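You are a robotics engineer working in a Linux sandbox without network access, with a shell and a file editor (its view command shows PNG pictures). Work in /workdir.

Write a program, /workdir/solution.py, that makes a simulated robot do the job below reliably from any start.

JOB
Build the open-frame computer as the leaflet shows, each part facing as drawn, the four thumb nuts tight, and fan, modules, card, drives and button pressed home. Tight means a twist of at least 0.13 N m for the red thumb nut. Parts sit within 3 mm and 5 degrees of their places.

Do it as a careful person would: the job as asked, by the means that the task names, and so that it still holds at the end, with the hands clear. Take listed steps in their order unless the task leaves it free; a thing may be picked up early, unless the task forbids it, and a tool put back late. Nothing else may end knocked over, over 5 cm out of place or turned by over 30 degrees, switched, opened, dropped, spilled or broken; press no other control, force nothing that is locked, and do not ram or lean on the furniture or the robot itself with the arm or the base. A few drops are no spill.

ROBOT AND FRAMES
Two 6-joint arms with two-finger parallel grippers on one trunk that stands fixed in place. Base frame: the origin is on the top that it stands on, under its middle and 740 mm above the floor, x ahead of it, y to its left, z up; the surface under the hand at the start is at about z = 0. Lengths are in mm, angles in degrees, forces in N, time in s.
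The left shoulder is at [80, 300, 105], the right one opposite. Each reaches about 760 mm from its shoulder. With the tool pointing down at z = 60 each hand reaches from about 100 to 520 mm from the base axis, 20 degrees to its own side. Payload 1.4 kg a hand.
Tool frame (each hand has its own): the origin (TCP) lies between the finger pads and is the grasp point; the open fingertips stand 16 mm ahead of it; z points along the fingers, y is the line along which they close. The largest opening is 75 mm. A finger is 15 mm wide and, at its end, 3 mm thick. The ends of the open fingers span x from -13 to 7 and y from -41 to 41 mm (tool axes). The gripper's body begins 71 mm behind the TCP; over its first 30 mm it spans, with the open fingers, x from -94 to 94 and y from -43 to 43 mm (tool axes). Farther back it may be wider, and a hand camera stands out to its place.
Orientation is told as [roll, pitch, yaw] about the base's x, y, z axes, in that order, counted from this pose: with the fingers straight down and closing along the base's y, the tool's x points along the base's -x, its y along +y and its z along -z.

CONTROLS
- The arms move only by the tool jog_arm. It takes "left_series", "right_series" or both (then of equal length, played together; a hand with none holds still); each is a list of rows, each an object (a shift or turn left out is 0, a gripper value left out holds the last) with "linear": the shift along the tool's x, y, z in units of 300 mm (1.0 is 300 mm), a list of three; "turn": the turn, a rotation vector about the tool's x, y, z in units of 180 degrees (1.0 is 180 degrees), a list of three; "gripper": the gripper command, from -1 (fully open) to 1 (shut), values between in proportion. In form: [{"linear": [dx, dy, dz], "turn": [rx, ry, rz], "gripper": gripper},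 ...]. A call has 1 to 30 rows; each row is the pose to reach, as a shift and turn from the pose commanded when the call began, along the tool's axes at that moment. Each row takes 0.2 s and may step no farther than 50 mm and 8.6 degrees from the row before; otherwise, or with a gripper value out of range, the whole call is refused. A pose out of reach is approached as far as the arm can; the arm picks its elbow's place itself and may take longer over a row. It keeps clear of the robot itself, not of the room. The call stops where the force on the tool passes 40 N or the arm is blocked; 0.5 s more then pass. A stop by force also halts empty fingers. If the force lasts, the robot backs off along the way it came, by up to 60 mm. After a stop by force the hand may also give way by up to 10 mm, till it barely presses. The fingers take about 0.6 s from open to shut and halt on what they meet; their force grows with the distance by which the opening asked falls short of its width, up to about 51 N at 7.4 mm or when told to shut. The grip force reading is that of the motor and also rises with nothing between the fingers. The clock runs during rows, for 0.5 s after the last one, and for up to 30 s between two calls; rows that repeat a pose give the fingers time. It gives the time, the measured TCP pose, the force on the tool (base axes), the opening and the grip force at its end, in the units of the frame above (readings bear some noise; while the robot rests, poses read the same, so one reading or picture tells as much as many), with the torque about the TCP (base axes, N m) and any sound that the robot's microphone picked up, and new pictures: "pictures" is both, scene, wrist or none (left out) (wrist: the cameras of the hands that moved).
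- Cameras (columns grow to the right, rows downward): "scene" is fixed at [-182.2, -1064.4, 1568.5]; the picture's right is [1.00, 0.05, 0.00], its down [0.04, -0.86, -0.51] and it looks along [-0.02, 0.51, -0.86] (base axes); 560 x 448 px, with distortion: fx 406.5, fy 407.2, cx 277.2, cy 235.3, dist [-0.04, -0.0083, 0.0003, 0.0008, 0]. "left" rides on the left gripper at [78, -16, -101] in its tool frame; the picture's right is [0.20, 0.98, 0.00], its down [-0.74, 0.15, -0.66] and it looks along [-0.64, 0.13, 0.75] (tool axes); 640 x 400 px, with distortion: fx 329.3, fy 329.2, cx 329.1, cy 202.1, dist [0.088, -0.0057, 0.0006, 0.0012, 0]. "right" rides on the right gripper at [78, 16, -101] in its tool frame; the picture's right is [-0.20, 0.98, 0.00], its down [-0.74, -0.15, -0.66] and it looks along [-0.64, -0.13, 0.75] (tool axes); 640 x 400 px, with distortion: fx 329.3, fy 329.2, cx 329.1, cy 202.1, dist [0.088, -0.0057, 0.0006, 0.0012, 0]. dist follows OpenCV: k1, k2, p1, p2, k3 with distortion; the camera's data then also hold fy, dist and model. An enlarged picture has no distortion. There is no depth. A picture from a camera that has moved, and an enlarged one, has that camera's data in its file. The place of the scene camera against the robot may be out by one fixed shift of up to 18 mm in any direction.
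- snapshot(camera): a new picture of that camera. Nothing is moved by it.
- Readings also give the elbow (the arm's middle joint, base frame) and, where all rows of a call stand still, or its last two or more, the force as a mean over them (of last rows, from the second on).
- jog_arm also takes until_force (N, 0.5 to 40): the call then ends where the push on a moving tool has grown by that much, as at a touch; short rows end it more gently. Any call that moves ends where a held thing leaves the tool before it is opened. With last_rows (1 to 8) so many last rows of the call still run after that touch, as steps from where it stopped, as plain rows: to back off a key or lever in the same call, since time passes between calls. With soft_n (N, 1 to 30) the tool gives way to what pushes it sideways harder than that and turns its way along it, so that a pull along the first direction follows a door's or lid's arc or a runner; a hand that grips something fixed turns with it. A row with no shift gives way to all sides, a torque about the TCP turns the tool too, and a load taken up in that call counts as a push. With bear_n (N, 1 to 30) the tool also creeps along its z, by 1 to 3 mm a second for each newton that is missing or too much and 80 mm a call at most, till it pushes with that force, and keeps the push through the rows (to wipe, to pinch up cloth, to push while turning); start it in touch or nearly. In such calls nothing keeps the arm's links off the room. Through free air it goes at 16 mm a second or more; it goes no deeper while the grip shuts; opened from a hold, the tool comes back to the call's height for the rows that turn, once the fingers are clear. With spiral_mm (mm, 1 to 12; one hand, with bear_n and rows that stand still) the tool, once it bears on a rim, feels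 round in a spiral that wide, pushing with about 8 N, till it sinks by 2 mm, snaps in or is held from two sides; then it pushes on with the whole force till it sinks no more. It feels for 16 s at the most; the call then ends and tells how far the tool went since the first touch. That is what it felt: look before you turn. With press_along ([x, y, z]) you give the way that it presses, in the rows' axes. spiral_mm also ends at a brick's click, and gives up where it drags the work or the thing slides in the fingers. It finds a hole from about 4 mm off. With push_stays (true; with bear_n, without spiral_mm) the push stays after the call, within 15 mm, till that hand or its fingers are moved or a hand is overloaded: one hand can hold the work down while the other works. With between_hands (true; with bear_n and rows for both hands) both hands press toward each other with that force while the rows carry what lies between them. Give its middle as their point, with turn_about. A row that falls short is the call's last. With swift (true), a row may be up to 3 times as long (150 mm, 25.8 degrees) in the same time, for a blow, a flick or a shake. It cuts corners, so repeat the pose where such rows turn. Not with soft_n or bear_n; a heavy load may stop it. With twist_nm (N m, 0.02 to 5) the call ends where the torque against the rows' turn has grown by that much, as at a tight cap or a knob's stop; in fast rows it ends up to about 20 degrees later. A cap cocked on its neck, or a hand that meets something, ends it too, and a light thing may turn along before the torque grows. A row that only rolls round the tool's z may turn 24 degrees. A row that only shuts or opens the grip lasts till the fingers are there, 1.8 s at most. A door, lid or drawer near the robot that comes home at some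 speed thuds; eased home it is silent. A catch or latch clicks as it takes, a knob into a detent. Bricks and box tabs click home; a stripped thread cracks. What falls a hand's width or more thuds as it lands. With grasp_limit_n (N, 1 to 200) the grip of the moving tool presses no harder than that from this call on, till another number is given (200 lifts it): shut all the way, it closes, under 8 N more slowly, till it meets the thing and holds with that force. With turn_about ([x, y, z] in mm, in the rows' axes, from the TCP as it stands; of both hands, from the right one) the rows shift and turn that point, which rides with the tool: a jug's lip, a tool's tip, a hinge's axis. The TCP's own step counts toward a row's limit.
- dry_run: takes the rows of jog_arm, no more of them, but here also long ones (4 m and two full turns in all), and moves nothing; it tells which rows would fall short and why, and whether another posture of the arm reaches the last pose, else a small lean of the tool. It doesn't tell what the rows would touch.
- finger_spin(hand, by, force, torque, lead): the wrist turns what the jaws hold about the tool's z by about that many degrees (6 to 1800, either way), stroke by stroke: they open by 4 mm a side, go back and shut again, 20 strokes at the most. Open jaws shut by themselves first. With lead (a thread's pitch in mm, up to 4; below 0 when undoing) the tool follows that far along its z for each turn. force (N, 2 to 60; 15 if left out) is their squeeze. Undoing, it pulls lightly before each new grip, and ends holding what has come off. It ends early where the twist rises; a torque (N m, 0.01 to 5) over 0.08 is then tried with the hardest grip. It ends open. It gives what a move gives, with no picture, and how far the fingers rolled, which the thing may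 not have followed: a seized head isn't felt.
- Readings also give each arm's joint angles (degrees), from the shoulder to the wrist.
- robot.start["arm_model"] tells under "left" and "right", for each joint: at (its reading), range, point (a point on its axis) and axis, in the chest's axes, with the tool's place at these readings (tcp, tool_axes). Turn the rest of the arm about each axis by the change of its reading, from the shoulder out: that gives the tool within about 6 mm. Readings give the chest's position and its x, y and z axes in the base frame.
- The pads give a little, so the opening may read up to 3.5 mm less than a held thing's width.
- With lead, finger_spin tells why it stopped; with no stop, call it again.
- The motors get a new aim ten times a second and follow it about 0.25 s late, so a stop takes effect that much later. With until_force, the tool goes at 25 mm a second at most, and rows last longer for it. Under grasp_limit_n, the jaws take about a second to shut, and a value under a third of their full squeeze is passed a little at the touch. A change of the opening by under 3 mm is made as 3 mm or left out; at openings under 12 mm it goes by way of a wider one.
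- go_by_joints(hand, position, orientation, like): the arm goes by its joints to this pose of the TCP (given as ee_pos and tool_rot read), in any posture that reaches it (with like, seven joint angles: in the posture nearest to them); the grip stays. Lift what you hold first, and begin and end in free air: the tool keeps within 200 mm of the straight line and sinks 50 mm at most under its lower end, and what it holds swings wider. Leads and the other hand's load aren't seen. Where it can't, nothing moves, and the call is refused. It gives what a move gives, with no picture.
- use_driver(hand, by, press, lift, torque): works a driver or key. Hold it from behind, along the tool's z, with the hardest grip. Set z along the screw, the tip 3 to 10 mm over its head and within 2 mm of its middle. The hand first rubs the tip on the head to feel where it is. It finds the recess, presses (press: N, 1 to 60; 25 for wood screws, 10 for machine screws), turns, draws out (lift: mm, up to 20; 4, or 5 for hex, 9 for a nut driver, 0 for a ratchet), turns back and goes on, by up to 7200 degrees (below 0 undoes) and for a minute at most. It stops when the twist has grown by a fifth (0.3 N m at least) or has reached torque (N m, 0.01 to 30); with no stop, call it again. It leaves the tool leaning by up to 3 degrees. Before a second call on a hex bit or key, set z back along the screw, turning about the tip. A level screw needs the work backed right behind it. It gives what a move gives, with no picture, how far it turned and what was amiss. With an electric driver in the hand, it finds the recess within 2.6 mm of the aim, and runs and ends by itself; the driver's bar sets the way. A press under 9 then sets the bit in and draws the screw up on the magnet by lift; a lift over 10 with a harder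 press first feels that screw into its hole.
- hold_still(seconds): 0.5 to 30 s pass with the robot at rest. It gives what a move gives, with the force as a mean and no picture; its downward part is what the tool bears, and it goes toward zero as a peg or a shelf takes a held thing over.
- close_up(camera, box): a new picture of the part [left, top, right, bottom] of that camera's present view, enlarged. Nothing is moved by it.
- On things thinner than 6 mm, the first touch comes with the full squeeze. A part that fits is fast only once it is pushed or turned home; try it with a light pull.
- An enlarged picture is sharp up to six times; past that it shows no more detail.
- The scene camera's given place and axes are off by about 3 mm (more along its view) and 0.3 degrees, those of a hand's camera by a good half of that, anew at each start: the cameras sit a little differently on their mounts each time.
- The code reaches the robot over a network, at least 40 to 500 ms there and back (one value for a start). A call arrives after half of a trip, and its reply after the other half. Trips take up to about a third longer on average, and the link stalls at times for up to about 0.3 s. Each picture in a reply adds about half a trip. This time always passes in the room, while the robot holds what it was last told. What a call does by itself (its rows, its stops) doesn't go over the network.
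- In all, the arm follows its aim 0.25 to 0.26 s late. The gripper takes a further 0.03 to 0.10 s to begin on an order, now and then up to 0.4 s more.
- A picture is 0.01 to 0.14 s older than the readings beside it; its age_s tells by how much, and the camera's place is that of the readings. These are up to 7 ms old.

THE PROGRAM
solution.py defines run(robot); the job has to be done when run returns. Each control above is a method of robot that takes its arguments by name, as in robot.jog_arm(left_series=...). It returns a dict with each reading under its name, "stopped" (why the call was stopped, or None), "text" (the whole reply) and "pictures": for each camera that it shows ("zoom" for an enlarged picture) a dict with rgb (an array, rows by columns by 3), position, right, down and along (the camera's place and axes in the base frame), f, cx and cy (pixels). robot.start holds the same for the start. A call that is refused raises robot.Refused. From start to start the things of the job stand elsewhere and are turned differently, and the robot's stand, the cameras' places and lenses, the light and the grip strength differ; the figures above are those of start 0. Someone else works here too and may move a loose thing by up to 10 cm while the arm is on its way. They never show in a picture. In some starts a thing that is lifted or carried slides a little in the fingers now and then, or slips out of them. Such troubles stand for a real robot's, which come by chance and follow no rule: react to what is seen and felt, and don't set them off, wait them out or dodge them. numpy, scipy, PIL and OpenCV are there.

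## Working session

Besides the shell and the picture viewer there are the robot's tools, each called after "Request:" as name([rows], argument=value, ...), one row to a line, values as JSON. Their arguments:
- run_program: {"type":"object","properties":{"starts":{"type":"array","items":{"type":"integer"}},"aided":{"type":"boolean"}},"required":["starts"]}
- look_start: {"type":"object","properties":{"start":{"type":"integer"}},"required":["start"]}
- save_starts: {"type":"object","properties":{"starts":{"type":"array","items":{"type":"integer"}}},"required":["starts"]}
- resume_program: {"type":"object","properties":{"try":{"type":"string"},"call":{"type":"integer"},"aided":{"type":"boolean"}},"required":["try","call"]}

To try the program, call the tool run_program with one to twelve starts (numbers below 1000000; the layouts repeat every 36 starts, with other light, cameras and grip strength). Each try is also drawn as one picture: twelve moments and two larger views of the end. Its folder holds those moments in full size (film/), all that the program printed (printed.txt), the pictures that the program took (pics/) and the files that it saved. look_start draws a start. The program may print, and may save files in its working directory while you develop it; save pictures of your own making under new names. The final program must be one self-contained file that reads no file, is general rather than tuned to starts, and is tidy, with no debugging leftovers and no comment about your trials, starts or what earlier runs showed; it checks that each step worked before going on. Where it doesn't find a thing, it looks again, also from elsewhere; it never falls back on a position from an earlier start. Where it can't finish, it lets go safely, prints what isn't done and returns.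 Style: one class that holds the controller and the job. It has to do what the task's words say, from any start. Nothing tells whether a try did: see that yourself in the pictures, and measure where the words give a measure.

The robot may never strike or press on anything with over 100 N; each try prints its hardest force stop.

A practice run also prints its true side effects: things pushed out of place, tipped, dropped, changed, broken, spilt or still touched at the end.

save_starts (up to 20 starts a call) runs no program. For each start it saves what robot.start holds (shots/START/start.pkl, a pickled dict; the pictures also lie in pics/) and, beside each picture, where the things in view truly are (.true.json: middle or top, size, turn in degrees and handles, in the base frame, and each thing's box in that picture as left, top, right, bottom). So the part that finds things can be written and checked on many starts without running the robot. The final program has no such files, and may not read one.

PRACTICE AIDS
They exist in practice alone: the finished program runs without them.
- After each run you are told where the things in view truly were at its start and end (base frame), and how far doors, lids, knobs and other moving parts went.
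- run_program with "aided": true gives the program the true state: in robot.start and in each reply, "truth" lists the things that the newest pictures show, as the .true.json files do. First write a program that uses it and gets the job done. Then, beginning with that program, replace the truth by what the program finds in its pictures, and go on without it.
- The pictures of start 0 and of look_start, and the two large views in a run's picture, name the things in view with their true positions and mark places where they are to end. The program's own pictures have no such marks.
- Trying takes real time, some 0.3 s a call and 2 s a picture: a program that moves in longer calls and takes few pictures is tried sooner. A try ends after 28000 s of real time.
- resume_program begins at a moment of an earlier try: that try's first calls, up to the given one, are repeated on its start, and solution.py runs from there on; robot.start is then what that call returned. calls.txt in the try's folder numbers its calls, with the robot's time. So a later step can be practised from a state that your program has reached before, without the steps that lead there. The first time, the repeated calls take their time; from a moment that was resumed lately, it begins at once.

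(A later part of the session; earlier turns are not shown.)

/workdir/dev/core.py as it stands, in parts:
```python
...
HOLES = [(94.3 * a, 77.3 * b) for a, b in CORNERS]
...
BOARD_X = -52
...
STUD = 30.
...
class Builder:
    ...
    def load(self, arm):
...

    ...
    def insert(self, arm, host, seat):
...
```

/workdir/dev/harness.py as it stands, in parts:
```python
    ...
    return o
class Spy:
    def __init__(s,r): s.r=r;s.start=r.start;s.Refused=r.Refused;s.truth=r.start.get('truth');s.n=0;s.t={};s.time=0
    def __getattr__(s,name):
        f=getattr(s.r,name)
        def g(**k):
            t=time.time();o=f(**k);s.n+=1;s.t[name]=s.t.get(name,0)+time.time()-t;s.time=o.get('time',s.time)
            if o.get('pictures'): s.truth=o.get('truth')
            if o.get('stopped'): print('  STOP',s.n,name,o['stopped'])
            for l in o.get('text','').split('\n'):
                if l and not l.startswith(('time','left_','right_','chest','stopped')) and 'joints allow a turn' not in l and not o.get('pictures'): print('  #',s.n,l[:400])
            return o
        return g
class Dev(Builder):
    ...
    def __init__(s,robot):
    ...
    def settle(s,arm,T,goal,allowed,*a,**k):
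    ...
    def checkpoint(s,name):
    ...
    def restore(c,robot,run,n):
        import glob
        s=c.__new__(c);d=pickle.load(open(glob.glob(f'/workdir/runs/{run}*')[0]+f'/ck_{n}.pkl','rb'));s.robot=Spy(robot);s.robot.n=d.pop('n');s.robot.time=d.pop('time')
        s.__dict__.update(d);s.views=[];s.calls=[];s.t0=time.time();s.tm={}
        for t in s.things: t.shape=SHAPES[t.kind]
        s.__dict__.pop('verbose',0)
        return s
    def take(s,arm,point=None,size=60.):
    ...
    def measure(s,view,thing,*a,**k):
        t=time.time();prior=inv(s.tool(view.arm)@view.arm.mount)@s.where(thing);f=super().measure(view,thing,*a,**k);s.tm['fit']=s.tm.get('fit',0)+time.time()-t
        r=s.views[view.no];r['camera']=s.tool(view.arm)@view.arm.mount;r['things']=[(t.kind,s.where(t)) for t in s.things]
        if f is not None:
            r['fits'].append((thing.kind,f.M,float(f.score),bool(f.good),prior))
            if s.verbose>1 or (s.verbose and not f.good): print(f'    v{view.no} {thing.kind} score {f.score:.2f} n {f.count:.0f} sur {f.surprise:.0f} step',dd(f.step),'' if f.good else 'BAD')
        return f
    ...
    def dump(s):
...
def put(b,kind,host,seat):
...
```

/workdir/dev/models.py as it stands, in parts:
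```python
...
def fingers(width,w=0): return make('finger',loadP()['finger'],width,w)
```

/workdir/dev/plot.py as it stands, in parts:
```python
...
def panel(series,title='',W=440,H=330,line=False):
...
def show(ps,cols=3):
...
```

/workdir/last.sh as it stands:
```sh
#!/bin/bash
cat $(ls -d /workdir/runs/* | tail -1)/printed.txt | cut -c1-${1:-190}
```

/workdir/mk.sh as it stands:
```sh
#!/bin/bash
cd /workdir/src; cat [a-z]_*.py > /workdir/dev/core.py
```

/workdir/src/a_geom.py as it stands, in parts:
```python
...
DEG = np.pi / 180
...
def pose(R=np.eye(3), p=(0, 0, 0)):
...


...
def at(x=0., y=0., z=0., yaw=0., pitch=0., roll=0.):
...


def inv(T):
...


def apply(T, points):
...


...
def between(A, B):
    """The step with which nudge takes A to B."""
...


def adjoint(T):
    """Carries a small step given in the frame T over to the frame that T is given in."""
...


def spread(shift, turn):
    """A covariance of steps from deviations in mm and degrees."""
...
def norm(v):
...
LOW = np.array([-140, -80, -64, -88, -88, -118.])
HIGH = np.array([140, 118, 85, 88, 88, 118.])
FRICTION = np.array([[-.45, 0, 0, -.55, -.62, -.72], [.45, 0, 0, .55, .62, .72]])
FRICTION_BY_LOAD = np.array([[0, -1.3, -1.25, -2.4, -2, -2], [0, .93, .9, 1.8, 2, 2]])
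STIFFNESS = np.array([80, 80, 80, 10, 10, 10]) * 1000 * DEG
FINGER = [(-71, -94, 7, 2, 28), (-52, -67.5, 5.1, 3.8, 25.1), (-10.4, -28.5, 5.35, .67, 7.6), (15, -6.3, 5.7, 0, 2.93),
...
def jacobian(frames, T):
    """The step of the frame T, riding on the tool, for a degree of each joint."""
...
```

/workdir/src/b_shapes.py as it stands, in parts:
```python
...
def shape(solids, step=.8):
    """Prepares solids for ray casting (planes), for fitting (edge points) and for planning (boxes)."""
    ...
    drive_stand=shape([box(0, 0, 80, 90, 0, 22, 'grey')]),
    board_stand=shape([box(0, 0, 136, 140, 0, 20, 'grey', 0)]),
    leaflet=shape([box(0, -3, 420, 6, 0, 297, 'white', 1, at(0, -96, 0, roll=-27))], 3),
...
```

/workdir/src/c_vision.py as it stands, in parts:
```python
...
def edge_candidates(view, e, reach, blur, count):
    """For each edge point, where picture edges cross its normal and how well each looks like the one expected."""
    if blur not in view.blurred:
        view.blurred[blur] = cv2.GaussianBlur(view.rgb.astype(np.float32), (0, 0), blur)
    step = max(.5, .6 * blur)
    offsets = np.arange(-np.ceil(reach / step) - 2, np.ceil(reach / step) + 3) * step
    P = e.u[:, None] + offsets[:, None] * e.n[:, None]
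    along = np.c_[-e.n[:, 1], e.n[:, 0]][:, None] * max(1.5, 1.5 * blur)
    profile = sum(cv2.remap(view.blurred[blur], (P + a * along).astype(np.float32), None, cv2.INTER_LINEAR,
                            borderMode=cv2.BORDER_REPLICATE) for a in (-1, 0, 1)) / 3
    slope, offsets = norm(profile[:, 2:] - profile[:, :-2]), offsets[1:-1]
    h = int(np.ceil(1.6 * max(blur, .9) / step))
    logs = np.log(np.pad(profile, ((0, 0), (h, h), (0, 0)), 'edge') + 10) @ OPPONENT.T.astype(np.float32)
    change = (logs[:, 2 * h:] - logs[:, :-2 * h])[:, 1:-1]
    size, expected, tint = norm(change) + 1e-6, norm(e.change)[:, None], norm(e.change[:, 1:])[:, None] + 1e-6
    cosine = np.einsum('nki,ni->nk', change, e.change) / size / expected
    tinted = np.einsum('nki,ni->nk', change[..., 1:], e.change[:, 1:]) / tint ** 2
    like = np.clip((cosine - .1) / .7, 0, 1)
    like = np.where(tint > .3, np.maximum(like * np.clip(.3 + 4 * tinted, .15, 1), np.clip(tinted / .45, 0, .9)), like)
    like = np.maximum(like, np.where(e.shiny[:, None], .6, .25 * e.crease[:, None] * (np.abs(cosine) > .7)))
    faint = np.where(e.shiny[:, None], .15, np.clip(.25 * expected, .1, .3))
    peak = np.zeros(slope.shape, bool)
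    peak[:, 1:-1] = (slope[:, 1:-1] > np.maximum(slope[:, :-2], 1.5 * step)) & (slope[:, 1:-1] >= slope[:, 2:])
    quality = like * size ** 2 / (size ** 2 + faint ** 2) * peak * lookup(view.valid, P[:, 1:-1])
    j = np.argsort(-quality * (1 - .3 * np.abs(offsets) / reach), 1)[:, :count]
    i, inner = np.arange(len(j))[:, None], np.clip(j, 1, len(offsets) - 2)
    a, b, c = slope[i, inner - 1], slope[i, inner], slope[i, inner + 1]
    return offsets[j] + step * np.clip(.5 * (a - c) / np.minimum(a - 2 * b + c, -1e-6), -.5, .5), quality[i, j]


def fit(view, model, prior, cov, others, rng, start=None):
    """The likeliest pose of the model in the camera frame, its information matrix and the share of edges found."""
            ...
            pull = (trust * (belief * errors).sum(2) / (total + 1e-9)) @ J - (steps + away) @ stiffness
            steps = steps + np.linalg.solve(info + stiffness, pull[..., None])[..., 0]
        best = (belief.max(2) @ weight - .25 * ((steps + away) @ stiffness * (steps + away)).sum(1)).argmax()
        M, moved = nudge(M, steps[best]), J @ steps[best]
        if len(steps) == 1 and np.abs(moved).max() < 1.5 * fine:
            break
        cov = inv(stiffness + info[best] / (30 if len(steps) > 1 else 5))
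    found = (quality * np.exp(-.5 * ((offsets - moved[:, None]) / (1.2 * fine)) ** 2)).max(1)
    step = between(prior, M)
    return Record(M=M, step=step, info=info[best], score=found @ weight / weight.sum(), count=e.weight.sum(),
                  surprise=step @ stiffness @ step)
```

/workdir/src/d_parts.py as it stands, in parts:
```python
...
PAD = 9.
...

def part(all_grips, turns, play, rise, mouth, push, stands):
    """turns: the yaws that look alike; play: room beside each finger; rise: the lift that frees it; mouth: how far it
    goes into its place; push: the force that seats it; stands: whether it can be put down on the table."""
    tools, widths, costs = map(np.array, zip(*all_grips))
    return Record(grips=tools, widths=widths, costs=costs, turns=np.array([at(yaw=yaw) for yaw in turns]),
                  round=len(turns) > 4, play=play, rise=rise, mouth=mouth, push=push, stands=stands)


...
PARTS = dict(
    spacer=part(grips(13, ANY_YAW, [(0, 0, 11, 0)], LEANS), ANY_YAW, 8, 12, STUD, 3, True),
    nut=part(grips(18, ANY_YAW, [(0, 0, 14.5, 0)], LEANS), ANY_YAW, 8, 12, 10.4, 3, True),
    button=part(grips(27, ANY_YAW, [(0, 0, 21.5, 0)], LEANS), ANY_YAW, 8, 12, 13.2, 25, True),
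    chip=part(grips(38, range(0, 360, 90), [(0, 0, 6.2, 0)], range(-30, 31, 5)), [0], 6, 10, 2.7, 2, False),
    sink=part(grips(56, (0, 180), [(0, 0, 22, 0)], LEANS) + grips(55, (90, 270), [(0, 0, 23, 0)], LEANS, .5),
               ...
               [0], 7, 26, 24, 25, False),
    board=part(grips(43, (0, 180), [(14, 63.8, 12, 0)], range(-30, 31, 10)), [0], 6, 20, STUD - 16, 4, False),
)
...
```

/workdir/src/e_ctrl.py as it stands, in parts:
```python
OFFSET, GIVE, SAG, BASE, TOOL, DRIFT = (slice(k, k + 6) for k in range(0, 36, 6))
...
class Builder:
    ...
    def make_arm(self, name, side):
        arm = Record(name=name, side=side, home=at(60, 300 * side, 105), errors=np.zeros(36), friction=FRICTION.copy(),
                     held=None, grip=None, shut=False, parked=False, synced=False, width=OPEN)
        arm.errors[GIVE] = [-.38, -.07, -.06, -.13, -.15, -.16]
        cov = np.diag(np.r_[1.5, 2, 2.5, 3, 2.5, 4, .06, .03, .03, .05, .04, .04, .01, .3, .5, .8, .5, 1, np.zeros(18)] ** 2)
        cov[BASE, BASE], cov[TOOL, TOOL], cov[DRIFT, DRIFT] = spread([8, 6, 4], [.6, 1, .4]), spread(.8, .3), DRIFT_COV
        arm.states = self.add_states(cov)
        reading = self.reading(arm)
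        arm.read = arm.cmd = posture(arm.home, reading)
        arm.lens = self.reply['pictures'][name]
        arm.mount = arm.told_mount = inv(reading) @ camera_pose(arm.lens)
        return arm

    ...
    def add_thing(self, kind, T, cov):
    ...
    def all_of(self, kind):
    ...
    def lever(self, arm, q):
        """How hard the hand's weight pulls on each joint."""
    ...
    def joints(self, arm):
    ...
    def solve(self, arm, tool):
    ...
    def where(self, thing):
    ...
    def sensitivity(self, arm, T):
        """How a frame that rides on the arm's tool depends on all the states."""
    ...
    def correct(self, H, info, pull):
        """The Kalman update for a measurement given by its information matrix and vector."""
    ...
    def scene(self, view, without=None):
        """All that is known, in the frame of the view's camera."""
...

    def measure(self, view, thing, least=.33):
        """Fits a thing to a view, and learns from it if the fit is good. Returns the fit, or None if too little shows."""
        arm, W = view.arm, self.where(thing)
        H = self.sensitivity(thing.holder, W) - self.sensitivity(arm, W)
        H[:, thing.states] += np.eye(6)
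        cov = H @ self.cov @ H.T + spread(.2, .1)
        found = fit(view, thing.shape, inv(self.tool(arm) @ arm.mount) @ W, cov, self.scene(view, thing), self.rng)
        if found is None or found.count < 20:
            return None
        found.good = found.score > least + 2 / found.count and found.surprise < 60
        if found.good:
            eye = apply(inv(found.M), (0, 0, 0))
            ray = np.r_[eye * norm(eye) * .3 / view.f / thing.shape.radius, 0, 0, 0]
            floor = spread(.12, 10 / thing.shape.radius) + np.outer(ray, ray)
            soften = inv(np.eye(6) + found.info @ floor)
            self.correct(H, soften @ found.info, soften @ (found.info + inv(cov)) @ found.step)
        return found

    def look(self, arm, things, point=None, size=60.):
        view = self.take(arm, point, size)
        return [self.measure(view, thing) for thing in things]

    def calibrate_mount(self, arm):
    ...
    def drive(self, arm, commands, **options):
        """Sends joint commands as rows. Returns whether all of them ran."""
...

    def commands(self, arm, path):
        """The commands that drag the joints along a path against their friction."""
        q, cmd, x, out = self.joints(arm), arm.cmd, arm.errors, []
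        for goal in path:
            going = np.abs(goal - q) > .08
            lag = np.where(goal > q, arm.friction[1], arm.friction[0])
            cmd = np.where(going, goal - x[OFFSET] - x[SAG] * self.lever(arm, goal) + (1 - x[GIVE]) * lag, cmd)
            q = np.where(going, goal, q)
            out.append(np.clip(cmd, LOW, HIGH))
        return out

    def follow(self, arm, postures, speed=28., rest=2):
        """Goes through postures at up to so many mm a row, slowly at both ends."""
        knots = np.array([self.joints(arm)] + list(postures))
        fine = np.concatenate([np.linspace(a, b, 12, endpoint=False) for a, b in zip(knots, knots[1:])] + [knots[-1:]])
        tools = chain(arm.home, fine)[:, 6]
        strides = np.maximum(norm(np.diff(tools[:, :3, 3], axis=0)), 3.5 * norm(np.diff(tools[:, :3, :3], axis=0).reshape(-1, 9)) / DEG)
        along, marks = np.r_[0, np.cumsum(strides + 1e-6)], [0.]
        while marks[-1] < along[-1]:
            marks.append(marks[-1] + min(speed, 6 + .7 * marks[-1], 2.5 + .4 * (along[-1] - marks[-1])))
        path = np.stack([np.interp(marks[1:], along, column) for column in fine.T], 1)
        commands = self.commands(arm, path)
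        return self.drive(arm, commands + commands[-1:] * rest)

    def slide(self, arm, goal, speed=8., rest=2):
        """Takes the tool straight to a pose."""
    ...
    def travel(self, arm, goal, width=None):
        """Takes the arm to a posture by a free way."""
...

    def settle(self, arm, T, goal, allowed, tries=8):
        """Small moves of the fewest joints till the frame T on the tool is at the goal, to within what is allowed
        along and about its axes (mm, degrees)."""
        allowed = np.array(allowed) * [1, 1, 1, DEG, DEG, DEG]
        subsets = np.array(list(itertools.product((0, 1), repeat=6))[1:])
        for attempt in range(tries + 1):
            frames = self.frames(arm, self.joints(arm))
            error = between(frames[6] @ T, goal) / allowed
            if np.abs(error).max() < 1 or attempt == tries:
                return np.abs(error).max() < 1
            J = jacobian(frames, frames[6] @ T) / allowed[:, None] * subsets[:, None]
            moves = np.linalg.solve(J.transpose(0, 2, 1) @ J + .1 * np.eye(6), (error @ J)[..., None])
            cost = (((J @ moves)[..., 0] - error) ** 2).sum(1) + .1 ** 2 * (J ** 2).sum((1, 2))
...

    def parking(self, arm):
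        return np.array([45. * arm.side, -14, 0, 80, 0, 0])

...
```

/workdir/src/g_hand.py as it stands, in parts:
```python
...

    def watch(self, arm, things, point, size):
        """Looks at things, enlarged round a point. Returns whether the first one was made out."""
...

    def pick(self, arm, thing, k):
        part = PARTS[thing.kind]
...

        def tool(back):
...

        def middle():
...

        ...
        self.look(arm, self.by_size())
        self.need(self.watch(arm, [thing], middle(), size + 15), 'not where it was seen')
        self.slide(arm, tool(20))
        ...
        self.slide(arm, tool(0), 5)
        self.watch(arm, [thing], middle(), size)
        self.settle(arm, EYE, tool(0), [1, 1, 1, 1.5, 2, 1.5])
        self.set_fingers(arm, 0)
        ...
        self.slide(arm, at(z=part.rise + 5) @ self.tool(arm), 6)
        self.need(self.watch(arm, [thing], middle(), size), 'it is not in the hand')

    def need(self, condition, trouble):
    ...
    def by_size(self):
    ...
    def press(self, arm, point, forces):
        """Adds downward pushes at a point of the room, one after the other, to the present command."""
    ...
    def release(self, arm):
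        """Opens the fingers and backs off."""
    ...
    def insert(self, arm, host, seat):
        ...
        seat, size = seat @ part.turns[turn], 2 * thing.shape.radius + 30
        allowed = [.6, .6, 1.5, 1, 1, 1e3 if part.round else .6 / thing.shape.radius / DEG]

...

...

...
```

```bash
cd /workdir; python - <<'E'
import sys,glob;sys.path.insert(0,'/workdir/dev')
from harness import *
from plot import *
O=pickle.load(open(sorted(glob.glob('runs/016*'))[0]+'/out.pkl','rb'))
for j in(1,2,3):
  for pol in range(4):
    R=[o for o in O if o[0]==pol and o[1]==j];e=np.array([(o[3]-o[2])*np.sign(o[2][j]) for o in R])
    print(j,pol,'mean',e.mean(0),'std',e.std(0))
show([panel([[(o[2][j],o[3][j]) for o in O if o[0]==pol and o[1]==j] for pol in range(4)],f'joint {j}') for j in(1,2,3)])
E
```

```text
1 0 mean [ 0.04 -0.07  0.04 -0.05 -0.02  0.01] std [0.06 0.23 0.27 0.21 0.05 0.05]
1 1 mean [-0.01 -0.01  0.23 -0.07  0.02 -0.02] std [0.09 0.25 0.49 0.32 0.05 0.09]
1 2 mean [ 0.03 -0.15  0.19 -0.11 -0.01 -0.  ] std [0.04 0.24 0.22 0.16 0.04 0.06]
1 3 mean [ 0.05 -0.14  0.09 -0.07  0.01 -0.02] std [0.07 0.21 0.1  0.09 0.05 0.05]
2 0 mean [ 0.02 -0.1   0.2   0.03  0.01 -0.  ] std [0.06 0.23 0.43 0.09 0.04 0.05]
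2 1 mean [ 0.02  0.06  0.35  0.01 -0.01 -0.01] std [0.07 0.18 0.37 0.11 0.04 0.04]
2 2 mean [ 0.04  0.05  0.09  0.02 -0.01 -0.01] std [0.04 0.08 0.56 0.11 0.05 0.03]
2 3 mean [ 0.05  0.04  0.25 -0.   -0.01  0.  ] std [0.06 0.09 0.37 0.11 0.03 0.04]
3 0 mean [ 0.01  0.03 -0.03 -0.08  0.01 -0.03] std [0.05 0.07 0.12 0.19 0.04 0.06]
3 1 mean [ 0.02  0.    0.09 -0.06 -0.01 -0.  ] std [0.04 0.08 0.24 0.17 0.04 0.05]
3 2 mean [ 0.01 -0.01  0.05 -0.15 -0.01 -0.01] std [0.05 0.09 0.24 0.22 0.04 0.04]
3 3 mean [ 0.03  0.01 -0.02 -0.05 -0.   -0.01] std [0.06 0.09 0.18 0.25 0.04 0.05]
```

View /tmp/p.png

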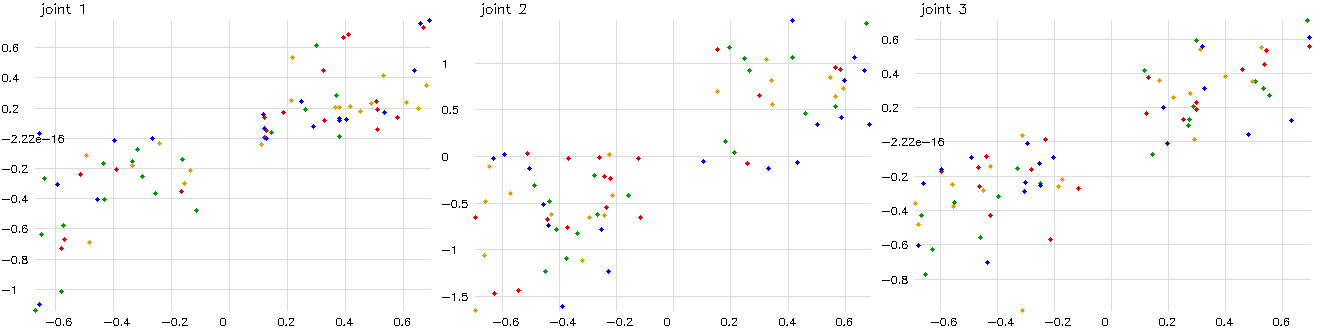

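```bash
cd /workdir
python - <<'E'
p='src/a_geom.py';s=open(p).read()
s=s.replace("[[-.45, 0, 0, -.55, -.62, -.72], [.45, 0, 0, .55, .62, .72]]","[[-.4, 0, 0, -.55, -.68, -.76], [.4, 0, 0, .55, .68, .76]]")
s=s.replace("STIFFNESS =","SCATTER = np.array([.1, .3, .45, .2, .1, .1])\nSTIFFNESS =")
open(p,'w').write(s)

p='src/c_vision.py';s=open(p).read()
s=s.replace("""    like = np.maximum(like, np.where(e.shiny[:, None], .6, .25 * e.crease[:, None] * (np.abs(cosine) > .7)))
    faint = np.where(e.shiny[:, None], .15, np.clip(.25 * expected, .1, .3))
""","""    unsure = (e.shiny | e.crease)[:, None] | (expected < .45)
    like = np.maximum(like, .6 * unsure)
    faint = np.where(unsure, .08, np.clip(.25 * expected, .1, .3))
""")
open(p,'w').write(s)

p='src/d_parts.py';s=open(p).read()
s=s.replace("def part(all_grips, turns, play, rise, mouth, push, stands):","def part(all_grips, turns, play, rise, mouth, push, stands, weight=0.):")
s=s.replace("push=push, stands=stands)","push=push, stands=stands, weight=weight)")
s=s.replace("[(14, 63.8, 12, 0)], range(-30, 31, 10)), [0], 6, 20, STUD - 16, 4, False)","[(2, 63.8, 12, 0)], range(-30, 31, 10)), [0], 6, 20, STUD - 16, 4, False, 3)")
open(p,'w').write(s)

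p='src/e_ctrl.py';s=open(p).read()
s=s.replace("errors=np.zeros(36), friction=FRICTION.copy(),","errors=np.zeros(36), stickiness=np.ones((2, 6)),")
a=s.index("    def measure(self");b=s.index("    def look(self")
s=s[:a]+'''    def jump(self, thing):
        """The covariance of a sudden shift that the thing may have made."""
        if thing.holder is None:
            return spread([3, 3, 2], [3, 3, 5]) * min(1, 60 / thing.shape.radius)
        A = adjoint(inv(thing.T) @ at(z=PAD))
        return A @ spread([3, .3, 3], [1, 6, 1.5]) @ A.T

    def measure(self, view, thing, wary=False):
        """Fits a thing to a view, and learns from it if the fit is good. If wary, it allows for a sudden shift.
        Returns the fit, or None if too little shows."""
        arm, W = view.arm, self.where(thing)
        H = self.sensitivity(thing.holder, W) - self.sensitivity(arm, W)
        H[:, thing.states] += np.eye(6)
        cov = H @ self.cov @ H.T + spread(.2, .1)
        prior, others = inv(self.tool(arm) @ arm.mount) @ W, self.scene(view, thing)
        found = fit(view, thing.shape, prior, cov, others, self.rng)
        if found is None or found.count < 20:
            return None
        if wary and found.score < .65:
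            jump = self.jump(thing)
            shifted = fit(view, thing.shape, prior, cov + jump, others, self.rng)
            if shifted is not None and shifted.good and shifted.score > found.score + .08:
                self.cov[thing.states, thing.states] += jump
                found, cov = shifted, cov + jump
        if found.good:
            eye = apply(inv(found.M), (0, 0, 0))
            ray = np.r_[eye * norm(eye) * .3 / view.f / thing.shape.radius, 0, 0, 0]
            floor = spread(.12, 10 / thing.shape.radius) + np.outer(ray, ray)
            soften = inv(np.eye(6) + found.info @ floor)
            self.correct(H, soften @ found.info, soften @ (found.info + inv(cov)) @ found.step)
        return found

'''+s[b:]
s=s.replace('''    def look(self, arm, things, point=None, size=60.):
        view = self.take(arm, point, size)
        return [self.measure(view, thing) for thing in things]
''','''    def look(self, arm, things, point=None, size=60., subject=None):
        """Measures things in a new picture. Returns whether the subject, which may have shifted, was made out."""
        view, seen = self.take(arm, point, size), False
        for thing in things:
            found = self.measure(view, thing, thing is subject)
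            seen |= thing is subject and found is not None and found.good
        return seen
''')
a=s.index("    def commands(self");b=s.index("    def follow(self")
s=s[:a]+'''    def friction(self, arm, q):
        """How far the command leads each joint when it moves down (first row) and up."""
        return (FRICTION + FRICTION_BY_LOAD * np.abs(self.lever(arm, q))) * arm.stickiness

    def burden(self, arm, q):
        """How far the command leads each joint to bear what is held."""
        if arm.held is None:
            return 0
        frames = self.frames(arm, q)
        centre = apply(frames[6] @ arm.held.T, arm.held.shape.middle)
        return jacobian(frames, pose(p=centre))[2] * PARTS[arm.held.kind].weight / DEG / STIFFNESS

    def command(self, arm, q, direction, extra=0.):
        """The command that drags each joint up (1) or down (-1) to this posture, or lets it rest there (0)."""
        x, friction = arm.errors, self.friction(arm, q)
        lead = friction.mean(0) + direction * (np.ptp(friction, axis=0) / 2 + extra) + self.burden(arm, q)
        return np.clip(q - x[OFFSET] - x[SAG] * self.lever(arm, q) + (1 - x[GIVE]) * lead, LOW, HIGH)

'''+s[b:]
s=s.replace('''        commands = self.commands(arm, path)
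        return self.drive(arm, commands + commands[-1:] * rest)
''','''        q, direction, commands = knots[0], np.zeros(6), []
        for goal in path:
            going = np.abs(goal - q) > .08
            q, direction = np.where(going, goal, q), np.where(going, np.sign(goal - q), direction)
            commands.append(self.command(arm, q, direction))
        return self.drive(arm, commands + commands[-1:] * rest + [self.command(arm, q, 0)] * (rest > 0))
''')
a=s.index("    def settle(self");b=s.index("    def parking(self")
s=s[:a]+'''    def settle(self, arm, T, goal, allowed, dip=False, tries=6):
        """Small moves of the surest joints till the frame T on the tool is at the goal, to within what is allowed
        along and about its axes (mm, degrees); with dip, till a dip would take it there. Returns the moves made."""
        allowed, extra = np.array(allowed) * [1, 1, 1, DEG, DEG, DEG], np.zeros(6)
        subsets = np.array(list(itertools.product((0, 1), repeat=6)))
        for attempt in range(tries):
            q = self.joints(arm)
            frames = self.frames(arm, q)
            error, J = between(frames[6] @ T, goal) / allowed, jacobian(frames, frames[6] @ T) / allowed[:, None]
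            if dip:
                error, J = error - J[:, 1] * error[2] / J[2, 1], J - np.outer(J[:, 1], J[2] / J[2, 1])
            J = J * subsets[:, None]
            moves = np.linalg.solve(J.transpose(0, 2, 1) @ J + .1 * np.eye(6), (error @ J)[..., None])
            costs = (((J @ moves)[..., 0] - error) ** 2).sum(1) + ((J * SCATTER) ** 2).sum((1, 2)) * .4
            if np.abs(error).max() < 1 or costs.argmin() == 0:
                return attempt
            move = moves[costs.argmin(), :, 0]
            direction = np.sign(move) * (np.abs(move) > .02)
            if not self.drive(arm, [self.command(arm, q + move, direction, extra)] * 3 + [self.command(arm, q + move, 0)]):
                break
            extra = np.clip(extra + .5 * direction * (q + move - self.joints(arm)), -.2, .6)
        return tries

    def dip(self, arm, T, depth):
        """Lowers the frame T on the tool by the shoulder alone, which keeps it from straying."""
        q, shoulder = self.joints(arm), np.eye(6)[1]
        frames = self.frames(arm, q)
        angle = -depth / jacobian(frames, frames[6] @ T)[2, 1]
        steps = np.r_[np.linspace(0, angle, int(abs(depth) / 2.5) + 2), angle]
        return self.drive(arm, [self.command(arm, q + step * shoulder, shoulder * np.sign(angle)) for step in steps])

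'''+s[b:]
open(p,'w').write(s)
p='src/c_vision.py';s=open(p).read()
s=s.replace("""    step = between(prior, M)
    return Record(M=M, step=step, info=info[best], score=found @ weight / weight.sum(), count=e.weight.sum(),
                  surprise=step @ stiffness @ step)""","""    step, score, count = between(prior, M), found @ weight / weight.sum(), e.weight.sum()
    return Record(M=M, step=step, info=info[best], score=score, count=count,
                  good=score > .33 + 2 / count and step @ stiffness @ step < 60)""")
open(p,'w').write(s)

p='src/g_hand.py';s=open(p).read()
a=s.index("    def watch(self");b=s.index("    def pick(self")
s=s[:a]+s[b:]
s=s.replace("self.need(self.watch(arm, [thing], middle(), size + 15), 'not","self.need(self.look(arm, [thing], middle(), size + 15, thing), 'not")
s=s.replace("        self.watch(arm, [thing], middle(), size)\n","        self.look(arm, [thing], middle(), size, thing)\n")
s=s.replace("self.need(self.watch(arm, [thing], middle(), size), 'it","self.need(self.look(arm, [thing], middle(), size, thing), 'it")
s=s.replace("[1, 1, 1, 1.5, 2, 1.5]","[1, 1, 1.5, 1.5, 3, 2]")
a=s.index("        allowed = [.6")
s=s[:a]+'''        allowed = [.45, .45, 1, 1.8, 1.8, 1e3 if part.round else .5 / thing.shape.radius / DEG]

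        def goal(height):
            return self.where(host) @ seat @ at(z=height)

        def offset():
            return between(goal(0), self.where(thing))

        def check(wider=0):
            return self.look(arm, [host, thing], goal(offset()[2] / 2 + part.mouth / 2)[:3, 3], size + wider, thing)

        self.need(self.travel(arm, self.solve(arm, goal(part.mouth + 18) @ inv(thing.T))), 'no way to its place')
        self.look(arm, self.by_size(), subject=thing)
        self.need(check(30), 'it is not in the hand')
        for attempt in range(6):
            self.slide(arm, goal(part.mouth + 6) @ inv(thing.T), 5)
            self.note('hover', arm, goal(part.mouth))
            for _ in range(3):
                check()
                if not self.settle(arm, thing.T, goal(part.mouth - 1), allowed, True):
                    break
            self.note('settled', arm, goal(part.mouth))
            self.dip(arm, thing.T, offset()[2] - part.mouth + 8)
            self.note('dipped', arm, goal(part.mouth))
            check()
            self.note('seen', arm, goal(part.mouth))
            if offset()[2] < max(part.mouth - 3.5, 1):
                break
        for stage in range(8):
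            height = offset()[2]
            if height < 1:
                break
            self.slide(arm, goal(max(height - 12, -3)) @ inv(thing.T), 4, 0)
            self.note('down', arm, goal(0))
            if offset()[2] > height - 2:
                break
        start = arm.cmd
        self.press(arm, goal(0)[:3, 3], np.r_[np.linspace(0, part.push, 6), part.push, part.push])
        self.note('pressed', arm, goal(0))
        self.drive(arm, [start] * 3)
        check()
        self.note('seen', arm, goal(0))
        self.release(arm)
        check(20)
        self.note('released', arm, goal(0), thing)
        thing.placed = True

    def note(self, *a):
        pass
'''
open(p,'w').write(s)
p='dev/harness.py';s=open(p).read()
s=s.replace(" sur {f.surprise:.0f}","")
s=s.replace("        s.__dict__.pop('verbose',0)","        s.__dict__.pop('verbose',0)\n        for a in s.arms: a.__dict__.setdefault('stickiness',np.ones((2,6)))")
open(p,'w').write(s)
E
./mk.sh
cat > solution.py <<'E'
import sys; sys.path.insert(0,'/workdir/dev')
from harness import *
def run(robot):
    b=Dev.restore(robot,'014_start21',206);b.cheat=True;b.verbose=1
    try:
        fr=b.all_of('frame')[0];bo=b.all_of('board')[0];b.add_thing('board_stand',bo.T@at(z=-21.6),spread(2,1))
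        put(b,'board',fr,at(BOARD_X,0,17.6))
        b.checkpoint('board')
        put(b,'nut',bo,at(*HOLES[0],0))
        b.checkpoint('nut')
    finally: b.dump()
E
```

```text
(no output)
```

Request:
resume_program(try="014_start21", call=61, aided=true)

```text
start 21: the program crashed; ended at 265 s after 104 calls; force stops 0; side effects: none; picture: runs/017_start21/film.png
truly, at the start (base frame, mm): open frame middle [304.0, 52.0, 23.0], turned -88.0 degrees; green motherboard middle [305.0, 353.0, 36.0], turned -89.0 degrees; white spacer middle [496.0, -165.0, 8.0], turned 57.0 degrees; white spacer middle [415.0, -162.0, 8.0], turned 138.0 degrees; red thumb nut middle [393.0, -204.0, 10.0], turned -73.0 degrees; red thumb nut middle [389.0, -319.0, 10.0], turned -37.0 degrees; heat sink fan middle [272.0, 607.0, 8.0], turned 88.0 degrees; ram module middle [529.0, 335.0, 21.0], turned -121.0 degrees; ram module middle [562.0, 315.0, 21.0], turned -121.0 degrees; graphics card middle [280.0, -466.0, 42.0], turned -117.0 degrees; solid-state drive middle [409.0, 527.0, 54.0], turned -111.0 degrees; solid-state drive middle [423.0, 565.0, 54.0], turned -111.0 degrees; start button middle [483.0, -120.0, 12.0], turned 91.0 degrees; module stand middle [546.0, 325.0, 5.0], turned -121.0 degrees; card stand middle [283.0, -469.0, 8.0], turned -117.0 degrees; drive stand middle [416.0, 546.0, 11.0], turned -111.0 degrees
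truly, at the end (base frame, mm): open frame middle [304.0, 52.0, 23.0], turned -88.0 degrees; green motherboard middle [290.0, 92.0, 47.0], turned -89.0 degrees; white spacer middle [496.0, -165.0, 8.0], turned 57.0 degrees; white spacer middle [415.0, -162.0, 8.0], turned 138.0 degrees; heat sink middle [179.0, -282.0, 18.0], turned 96.0 degrees; red thumb nut middle [471.0, 46.0, 8.0], turned -155.0 degrees; heat sink fan middle [272.0, 607.0, 8.0], turned 88.0 degrees; graphics card middle [280.0, -466.0, 42.0], turned -117.0 degrees; solid-state drive middle [409.0, 527.0, 54.0], turned -111.0 degrees; solid-state drive middle [423.0, 565.0, 54.0], turned -111.0 degrees; start button middle [483.0, -120.0, 12.0], turned 91.0 degrees; computer leaflet middle [632.0, 10.0, 133.0], turned -90.0 degrees; motherboard rest middle [305.0, 353.0, 10.0], turned -89.0 degrees
] -> [ 8.9  -6.32  1.13 -1.87 -1.93 -0.42]
[280 220s 41r]   settled board [ 8.9  -6.32  0.13 -1.87 -1.93 -0.42] F [0.4, 0.1, -2.4] w 42.8 v12
[281 222s 42r]   dipped board [ 11.79 -11.45  -8.27  -4.31  -2.12  -0.85] F [-0.4, 0.8, -2.1] w 42.8 v12
[282 222s 43r]   seen board [ 12.23 -11.47  -7.82  -4.38  -2.18  -0.87] F [-0.4, 0.8, -2.1] w 42.8 v13
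[283 225s 44r]   down board [  9.08 -13.95   1.45  -3.79  -2.91  -0.78] F [4.2, -3.0, 0.6] w 42.8 v13
[284 226s 45r]   down board [  9.21 -14.06   1.42  -3.87  -2.93  -0.81] F [5.1, -2.4, 0.6] w 42.8 v13
[285 228s 45r]   pressed board [  9.36 -14.49   0.75  -3.83  -2.96  -0.75] F [2.9, -2.8, 2.0] w 42.8 v13
[287 230s 47r]   seen board [ 10.1  -15.06   1.18  -3.88  -2.97  -0.91] F [2.4, -1.3, -0.3] w 42.8 v14
[290 233s 48r]   released board [ 10.73 -14.97   0.08 -10.34   0.04  -1.22] F [-0.5, 1.0, 0.1] w 54.8 v15
[290 233s 48r] truth [array([-40.64, -12.02,  17.37,  -0.8 ,   0.04,  -0.07])]
[290 233s 48r] CHECKPOINT board
[290 233s 50r] PLAN nut [(1.64, 81, 'right'), (1.64, 3, 'right'), (0.86, 5, 'left'), (1.44, 6, 'left')] 1.5 [ -1.56   0.    23.86   0.   -10.     0.  ]
    v16 spacer score 0.06 n 70 step [-0.    0.1  -0.11  0.14 -0.18 -0.  ] BAD
[301 253s 55r]    settle 6 6 [  2.57 -10.7    5.86   2.57   0.52   0.99] -> [-0.34 -4.19  1.49  2.13 -0.6   0.06]
    v18 nut score 0.18 n 128 step [ 0.66  0.1   0.63 -0.02  0.08 -0.  ] BAD
[309 264s 58r]    settle 6 6 [ 3.32 -7.61  5.84  1.27  1.14  0.78] -> [-0.4  -8.29  1.37  2.19 -0.61  0.56]
[310 265s 58r] times {'jog_arm': 41, 'snapshot': 1, 'close_up': 7, 'route': 0, 'fit': 5}
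Traceback (most recent call last):
  File "solution.py", line 9, in run
    put(b,'nut',bo,at(*HOLES[0],0))
    ~~~^^^^^^^^^^^^^^^^^^^^^^^^^^^^
  File "/workdir/dev/harness.py", line 96, in put
    b.need(c<np.inf,'no plan');b.pick(arm,t,k);b.say('picked',ypr(inv(t.T@PARTS[t.kind].grips[k])),arm.width)
                               ~~~~~~^^^^^^^^^
  File "/workdir/dev/core.py", line 1036, in pick
    self.need(abs(arm.width - part.widths[k] + 1.5) < 3.5, 'the fingers missed it')
    ~~~~~~~~~^^^^^^^^^^^^^^^^^^^^^^^^^^^^^^^^^^^^^^^^^^^^^^^^^^^^^^^^^^^^^^^^^^^^^^
  File "/workdir/dev/core.py", line 1048, in need
    raise RuntimeError(trouble)
RuntimeError: the fingers missed it
```

```bash
cd /workdir; head -3 runs/014*/calls.txt; tail -2 runs/014*/calls.txt; ./last.sh
```

```text
1 0.8 s go_by_joints
2 0.8 s close_up
3 3.4 s jog_arm
245 406.8 s jog_arm
246 406.8 s close_up
[206 346s 0r] PLAN board [(1.39, 2, 'left')] 0.0 [  0.44  63.8   21.36   0.   -10.     0.  ]
  # 207 right hand out of reach, approached as far as the arm can: row 3 (row 3: the arm would meet the robot's body; short by 3.0 mm and 0.0 degrees)
  # 208 right hand out of reach, approached as far as the arm can: row 1 (row 1: the arm would meet the robot's body; short by 20.0 mm and 4.0 degrees)
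    v0 spacer score 0.05 n 39 step [ 0.46 -0.25 -0.22  0.12  0.11 -0.  ] BAD
    v0 spacer score 0.19 n 32 step [-0.18 -0.14  0.8   0.16 -0.03 -0.  ] BAD
    v0 spacer score 0.16 n 47 step [ 0.37 -0.19  1.02  0.06 -0.03  0.  ] BAD
[220 142s 6r]    settle 6 6 [-6.78  1.85  8.01  1.3  -1.09  1.44] -> [-3.22 -0.46  7.22  1.52 -1.14  0.43]
[228 152s 10r]    settle 6 6 [-5.68  0.38  5.96  1.06 -1.05  1.03] -> [-4.72  0.06  5.67  1.16 -1.36  1.18]
[231 155s 12r] picked [-4.47  0.26  5.47  0.33 -1.56  1.  ] 43.0
[235 164s 17r]   hover board [ 4.58 -5.19  6.02 -1.81 -1.32 -1.29] F [1.7, -0.5, -2.5] w 43.0 v5
[242 173s 20r]    settle 6 6 [ 5.19 -5.52  6.72 -1.8  -1.37 -1.24] -> [ 5.14 -3.43  5.66 -1.2  -0.98 -0.28]
[249 182s 24r]    settle 6 6 [ 5.44 -3.82  5.84 -1.24 -1.04 -0.33] -> [ 5.18 -2.79  5.73 -1.45 -1.64 -0.39]
[256 190s 27r]    settle 6 6 [ 5.86 -3.22  5.59 -1.53 -1.68 -0.38] -> [ 5.09 -4.26  5.92 -1.59 -1.4  -0.05]
[256 190s 27r]   settled board [ 5.09 -4.26  4.92 -1.59 -1.4  -0.05] F [0.9, -0.1, -3.0] w 43.0 v8
[257 192s 28r]   dipped board [ 9.1  -7.82  1.59 -3.34 -2.15 -0.72] F [-4.7, 4.0, 3.2] w 43.0 v8
[258 192s 28r]   seen board [ 9.99 -7.7   1.74 -3.34 -2.27 -0.71] F [-4.7, 4.0, 3.2] w 43.0 v9
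[259 195s 29r]   hover board [ 9.05 -7.34  1.04 -2.7  -2.64 -0.26] F [0.2, -1.3, -3.3] w 42.8 v9
[266 203s 34r]    settle 6 6 [ 9.46 -7.56  1.98 -2.76 -2.65 -0.4 ] -> [ 8.7  -7.08  1.42 -2.25 -1.97 -0.2 ]
[273 212s 38r]    settle 6 6 [ 9.13 -7.08  1.67 -2.25 -2.04 -0.25] -> [ 8.84 -6.25  1.13 -1.99 -1.99 -0.35]
[280 220s 41r]    settle 6 6 [ 9.43 -6.8   1.38 -2.06 -2.04 -0.41] -> [ 8.9  -6.32  1.13 -1.87 -1.93 -0.42]
[280 220s 41r]   settled board [ 8.9  -6.32  0.13 -1.87 -1.93 -0.42] F [0.4, 0.1, -2.4] w 42.8 v12
[281 222s 42r]   dipped board [ 11.79 -11.45  -8.27  -4.31  -2.12  -0.85] F [-0.4, 0.8, -2.1] w 42.8 v12
[282 222s 43r]   seen board [ 12.23 -11.47  -7.82  -4.38  -2.18  -0.87] F [-0.4, 0.8, -2.1] w 42.8 v13
[283 225s 44r]   down board [  9.08 -13.95   1.45  -3.79  -2.91  -0.78] F [4.2, -3.0, 0.6] w 42.8 v13
[284 226s 45r]   down board [  9.21 -14.06   1.42  -3.87  -2.93  -0.81] F [5.1, -2.4, 0.6] w 42.8 v13
[285 228s 45r]   pressed board [  9.36 -14.49   0.75  -3.83  -2.96  -0.75] F [2.9, -2.8, 2.0] w 42.8 v13
[287 230s 47r]   seen board [ 10.1  -15.06   1.18  -3.88  -2.97  -0.91] F [2.4, -1.3, -0.3] w 42.8 v14
[290 233s 48r]   released board [ 10.73 -14.97   0.08 -10.34   0.04  -1.22] F [-0.5, 1.0, 0.1] w 54.8 v15
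[290 233s 48r] truth [array([-40.64, -12.02,  17.37,  -0.8 ,   0.04,  -0.07])]
[290 233s 48r] CHECKPOINT board
[290 233s 50r] PLAN nut [(1.64, 81, 'right'), (1.64, 3, 'right'), (0.86, 5, 'left'), (1.44, 6, 'left')] 1.5 [ -1.56   0.    23.86   0.   -10.     0.  ]
    v16 spacer score 0.06 n 70 step [-0.    0.1  -0.11  0.14 -0.18 -0.  ] BAD
[301 253s 55r]    settle 6 6 [  2.57 -10.7    5.86   2.57   0.52   0.99] -> [-0.34 -4.19  1.49  2.13 -0.6   0.06]
    v18 nut score 0.18 n 128 step [ 0.66  0.1   0.63 -0.02  0.08 -0.  ] BAD
[309 264s 58r]    settle 6 6 [ 3.32 -7.61  5.84  1.27  1.14  0.78] -> [-0.4  -8.29  1.37  2.19 -0.61  0.56]
[310 265s 58r] times {'jog_arm': 41, 'snapshot': 1, 'close_up': 7, 'route': 0, 'fit': 5}
Traceback (most recent call last):
  File "solution.py", line 9, in run
    put(b,'nut',bo,at(*HOLES[0],0))
    ~~~^^^^^^^^^^^^^^^^^^^^^^^^^^^^
  File "/workdir/dev/harness.py", line 96, in put
    b.need(c<np.inf,'no plan');b.pick(arm,t,k);b.say('picked',ypr(inv(t.T@PARTS[t.kind].grips[k])),arm.width)
                               ~~~~~~^^^^^^^^^
  File "/workdir/dev/core.py", line 1036, in pick
    self.need(abs(arm.width - part.widths[k] + 1.5) < 3.5, 'the fingers missed it')
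    ~~~~~~~~~^^^^^^^^^^^^^^^^^^^^^^^^^^^^^^^^^^^^^^^^^^^^^^^^^^^^^^^^^^^^^^^^^^^^^^
  File "/workdir/dev/core.py", line 1048, in need
    raise RuntimeError(trouble)
RuntimeError: the fingers missed it
```

```bash
cd /workdir; python - <<'E'
p='dev/harness.py';s=open(p).read()
s=s.replace("class Spy:\n    def __init__(s,r): ","class Spy:\n    def __init__(s,r): sys.stdout=open('log.txt','w',1);")
open(p,'w').write(s)
E
cat > last.sh <<'E'
#!/bin/bash
cat $(ls -d /workdir/runs/${1}* | tail -1)/log.txt | cut -c1-${2:-190}
E
```

```text
(no output)
```

Request:
resume_program(try="014_start21", call=206, aided=true)

```text
start 21: the program ran to its end; ended at 511 s after 125 calls; force stops 0; side effects: none; picture: runs/018_start21/film.png
truly, at the start (base frame, mm): open frame middle [304.0, 52.0, 23.0], turned -88.0 degrees; green motherboard middle [305.0, 353.0, 36.0], turned -89.0 degrees; white spacer middle [496.0, -165.0, 8.0], turned 57.0 degrees; white spacer middle [415.0, -162.0, 8.0], turned 138.0 degrees; red thumb nut middle [393.0, -204.0, 10.0], turned -73.0 degrees; red thumb nut middle [389.0, -319.0, 10.0], turned -37.0 degrees; heat sink fan middle [272.0, 607.0, 8.0], turned 88.0 degrees; ram module middle [529.0, 335.0, 21.0], turned -121.0 degrees; ram module middle [562.0, 315.0, 21.0], turned -121.0 degrees; graphics card middle [280.0, -466.0, 42.0], turned -117.0 degrees; solid-state drive middle [409.0, 527.0, 54.0], turned -111.0 degrees; solid-state drive middle [423.0, 565.0, 54.0], turned -111.0 degrees; start button middle [483.0, -120.0, 12.0], turned 91.0 degrees; module stand middle [546.0, 325.0, 5.0], turned -121.0 degrees; card stand middle [283.0, -469.0, 8.0], turned -117.0 degrees; drive stand middle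 [416.0, 546.0, 11.0], turned -111.0 degrees
truly, at the end (base frame, mm): open frame middle [304.0, 52.0, 23.0], turned -88.0 degrees; green motherboard middle [301.0, 103.0, 48.0], turned -88.0 degrees; white spacer middle [382.0, 206.0, 24.0], turned 76.0 degrees; white spacer middle [222.0, 196.0, 24.0], turned -130.0 degrees; red thumb nut middle [167.0, 189.0, 8.0], turned -36.0 degrees; heat sink fan middle [272.0, 607.0, 8.0], turned 88.0 degrees; ram module middle [562.0, 315.0, 21.0], turned -121.0 degrees; graphics card middle [280.0, -466.0, 42.0], turned -117.0 degrees; solid-state drive middle [409.0, 527.0, 54.0], turned -111.0 degrees; solid-state drive middle [423.0, 565.0, 54.0], turned -111.0 degrees; motherboard rest middle [305.0, 353.0, 10.0], turned -89.0 degrees; card stand middle [283.0, -469.0, 8.0], turned -117.0 degrees; module stand middle [546.0, 325.0, 5.0], turned -121.0 degrees; drive stand middle [416.0, 546.0, 11.0], turned -111.0 degrees
```

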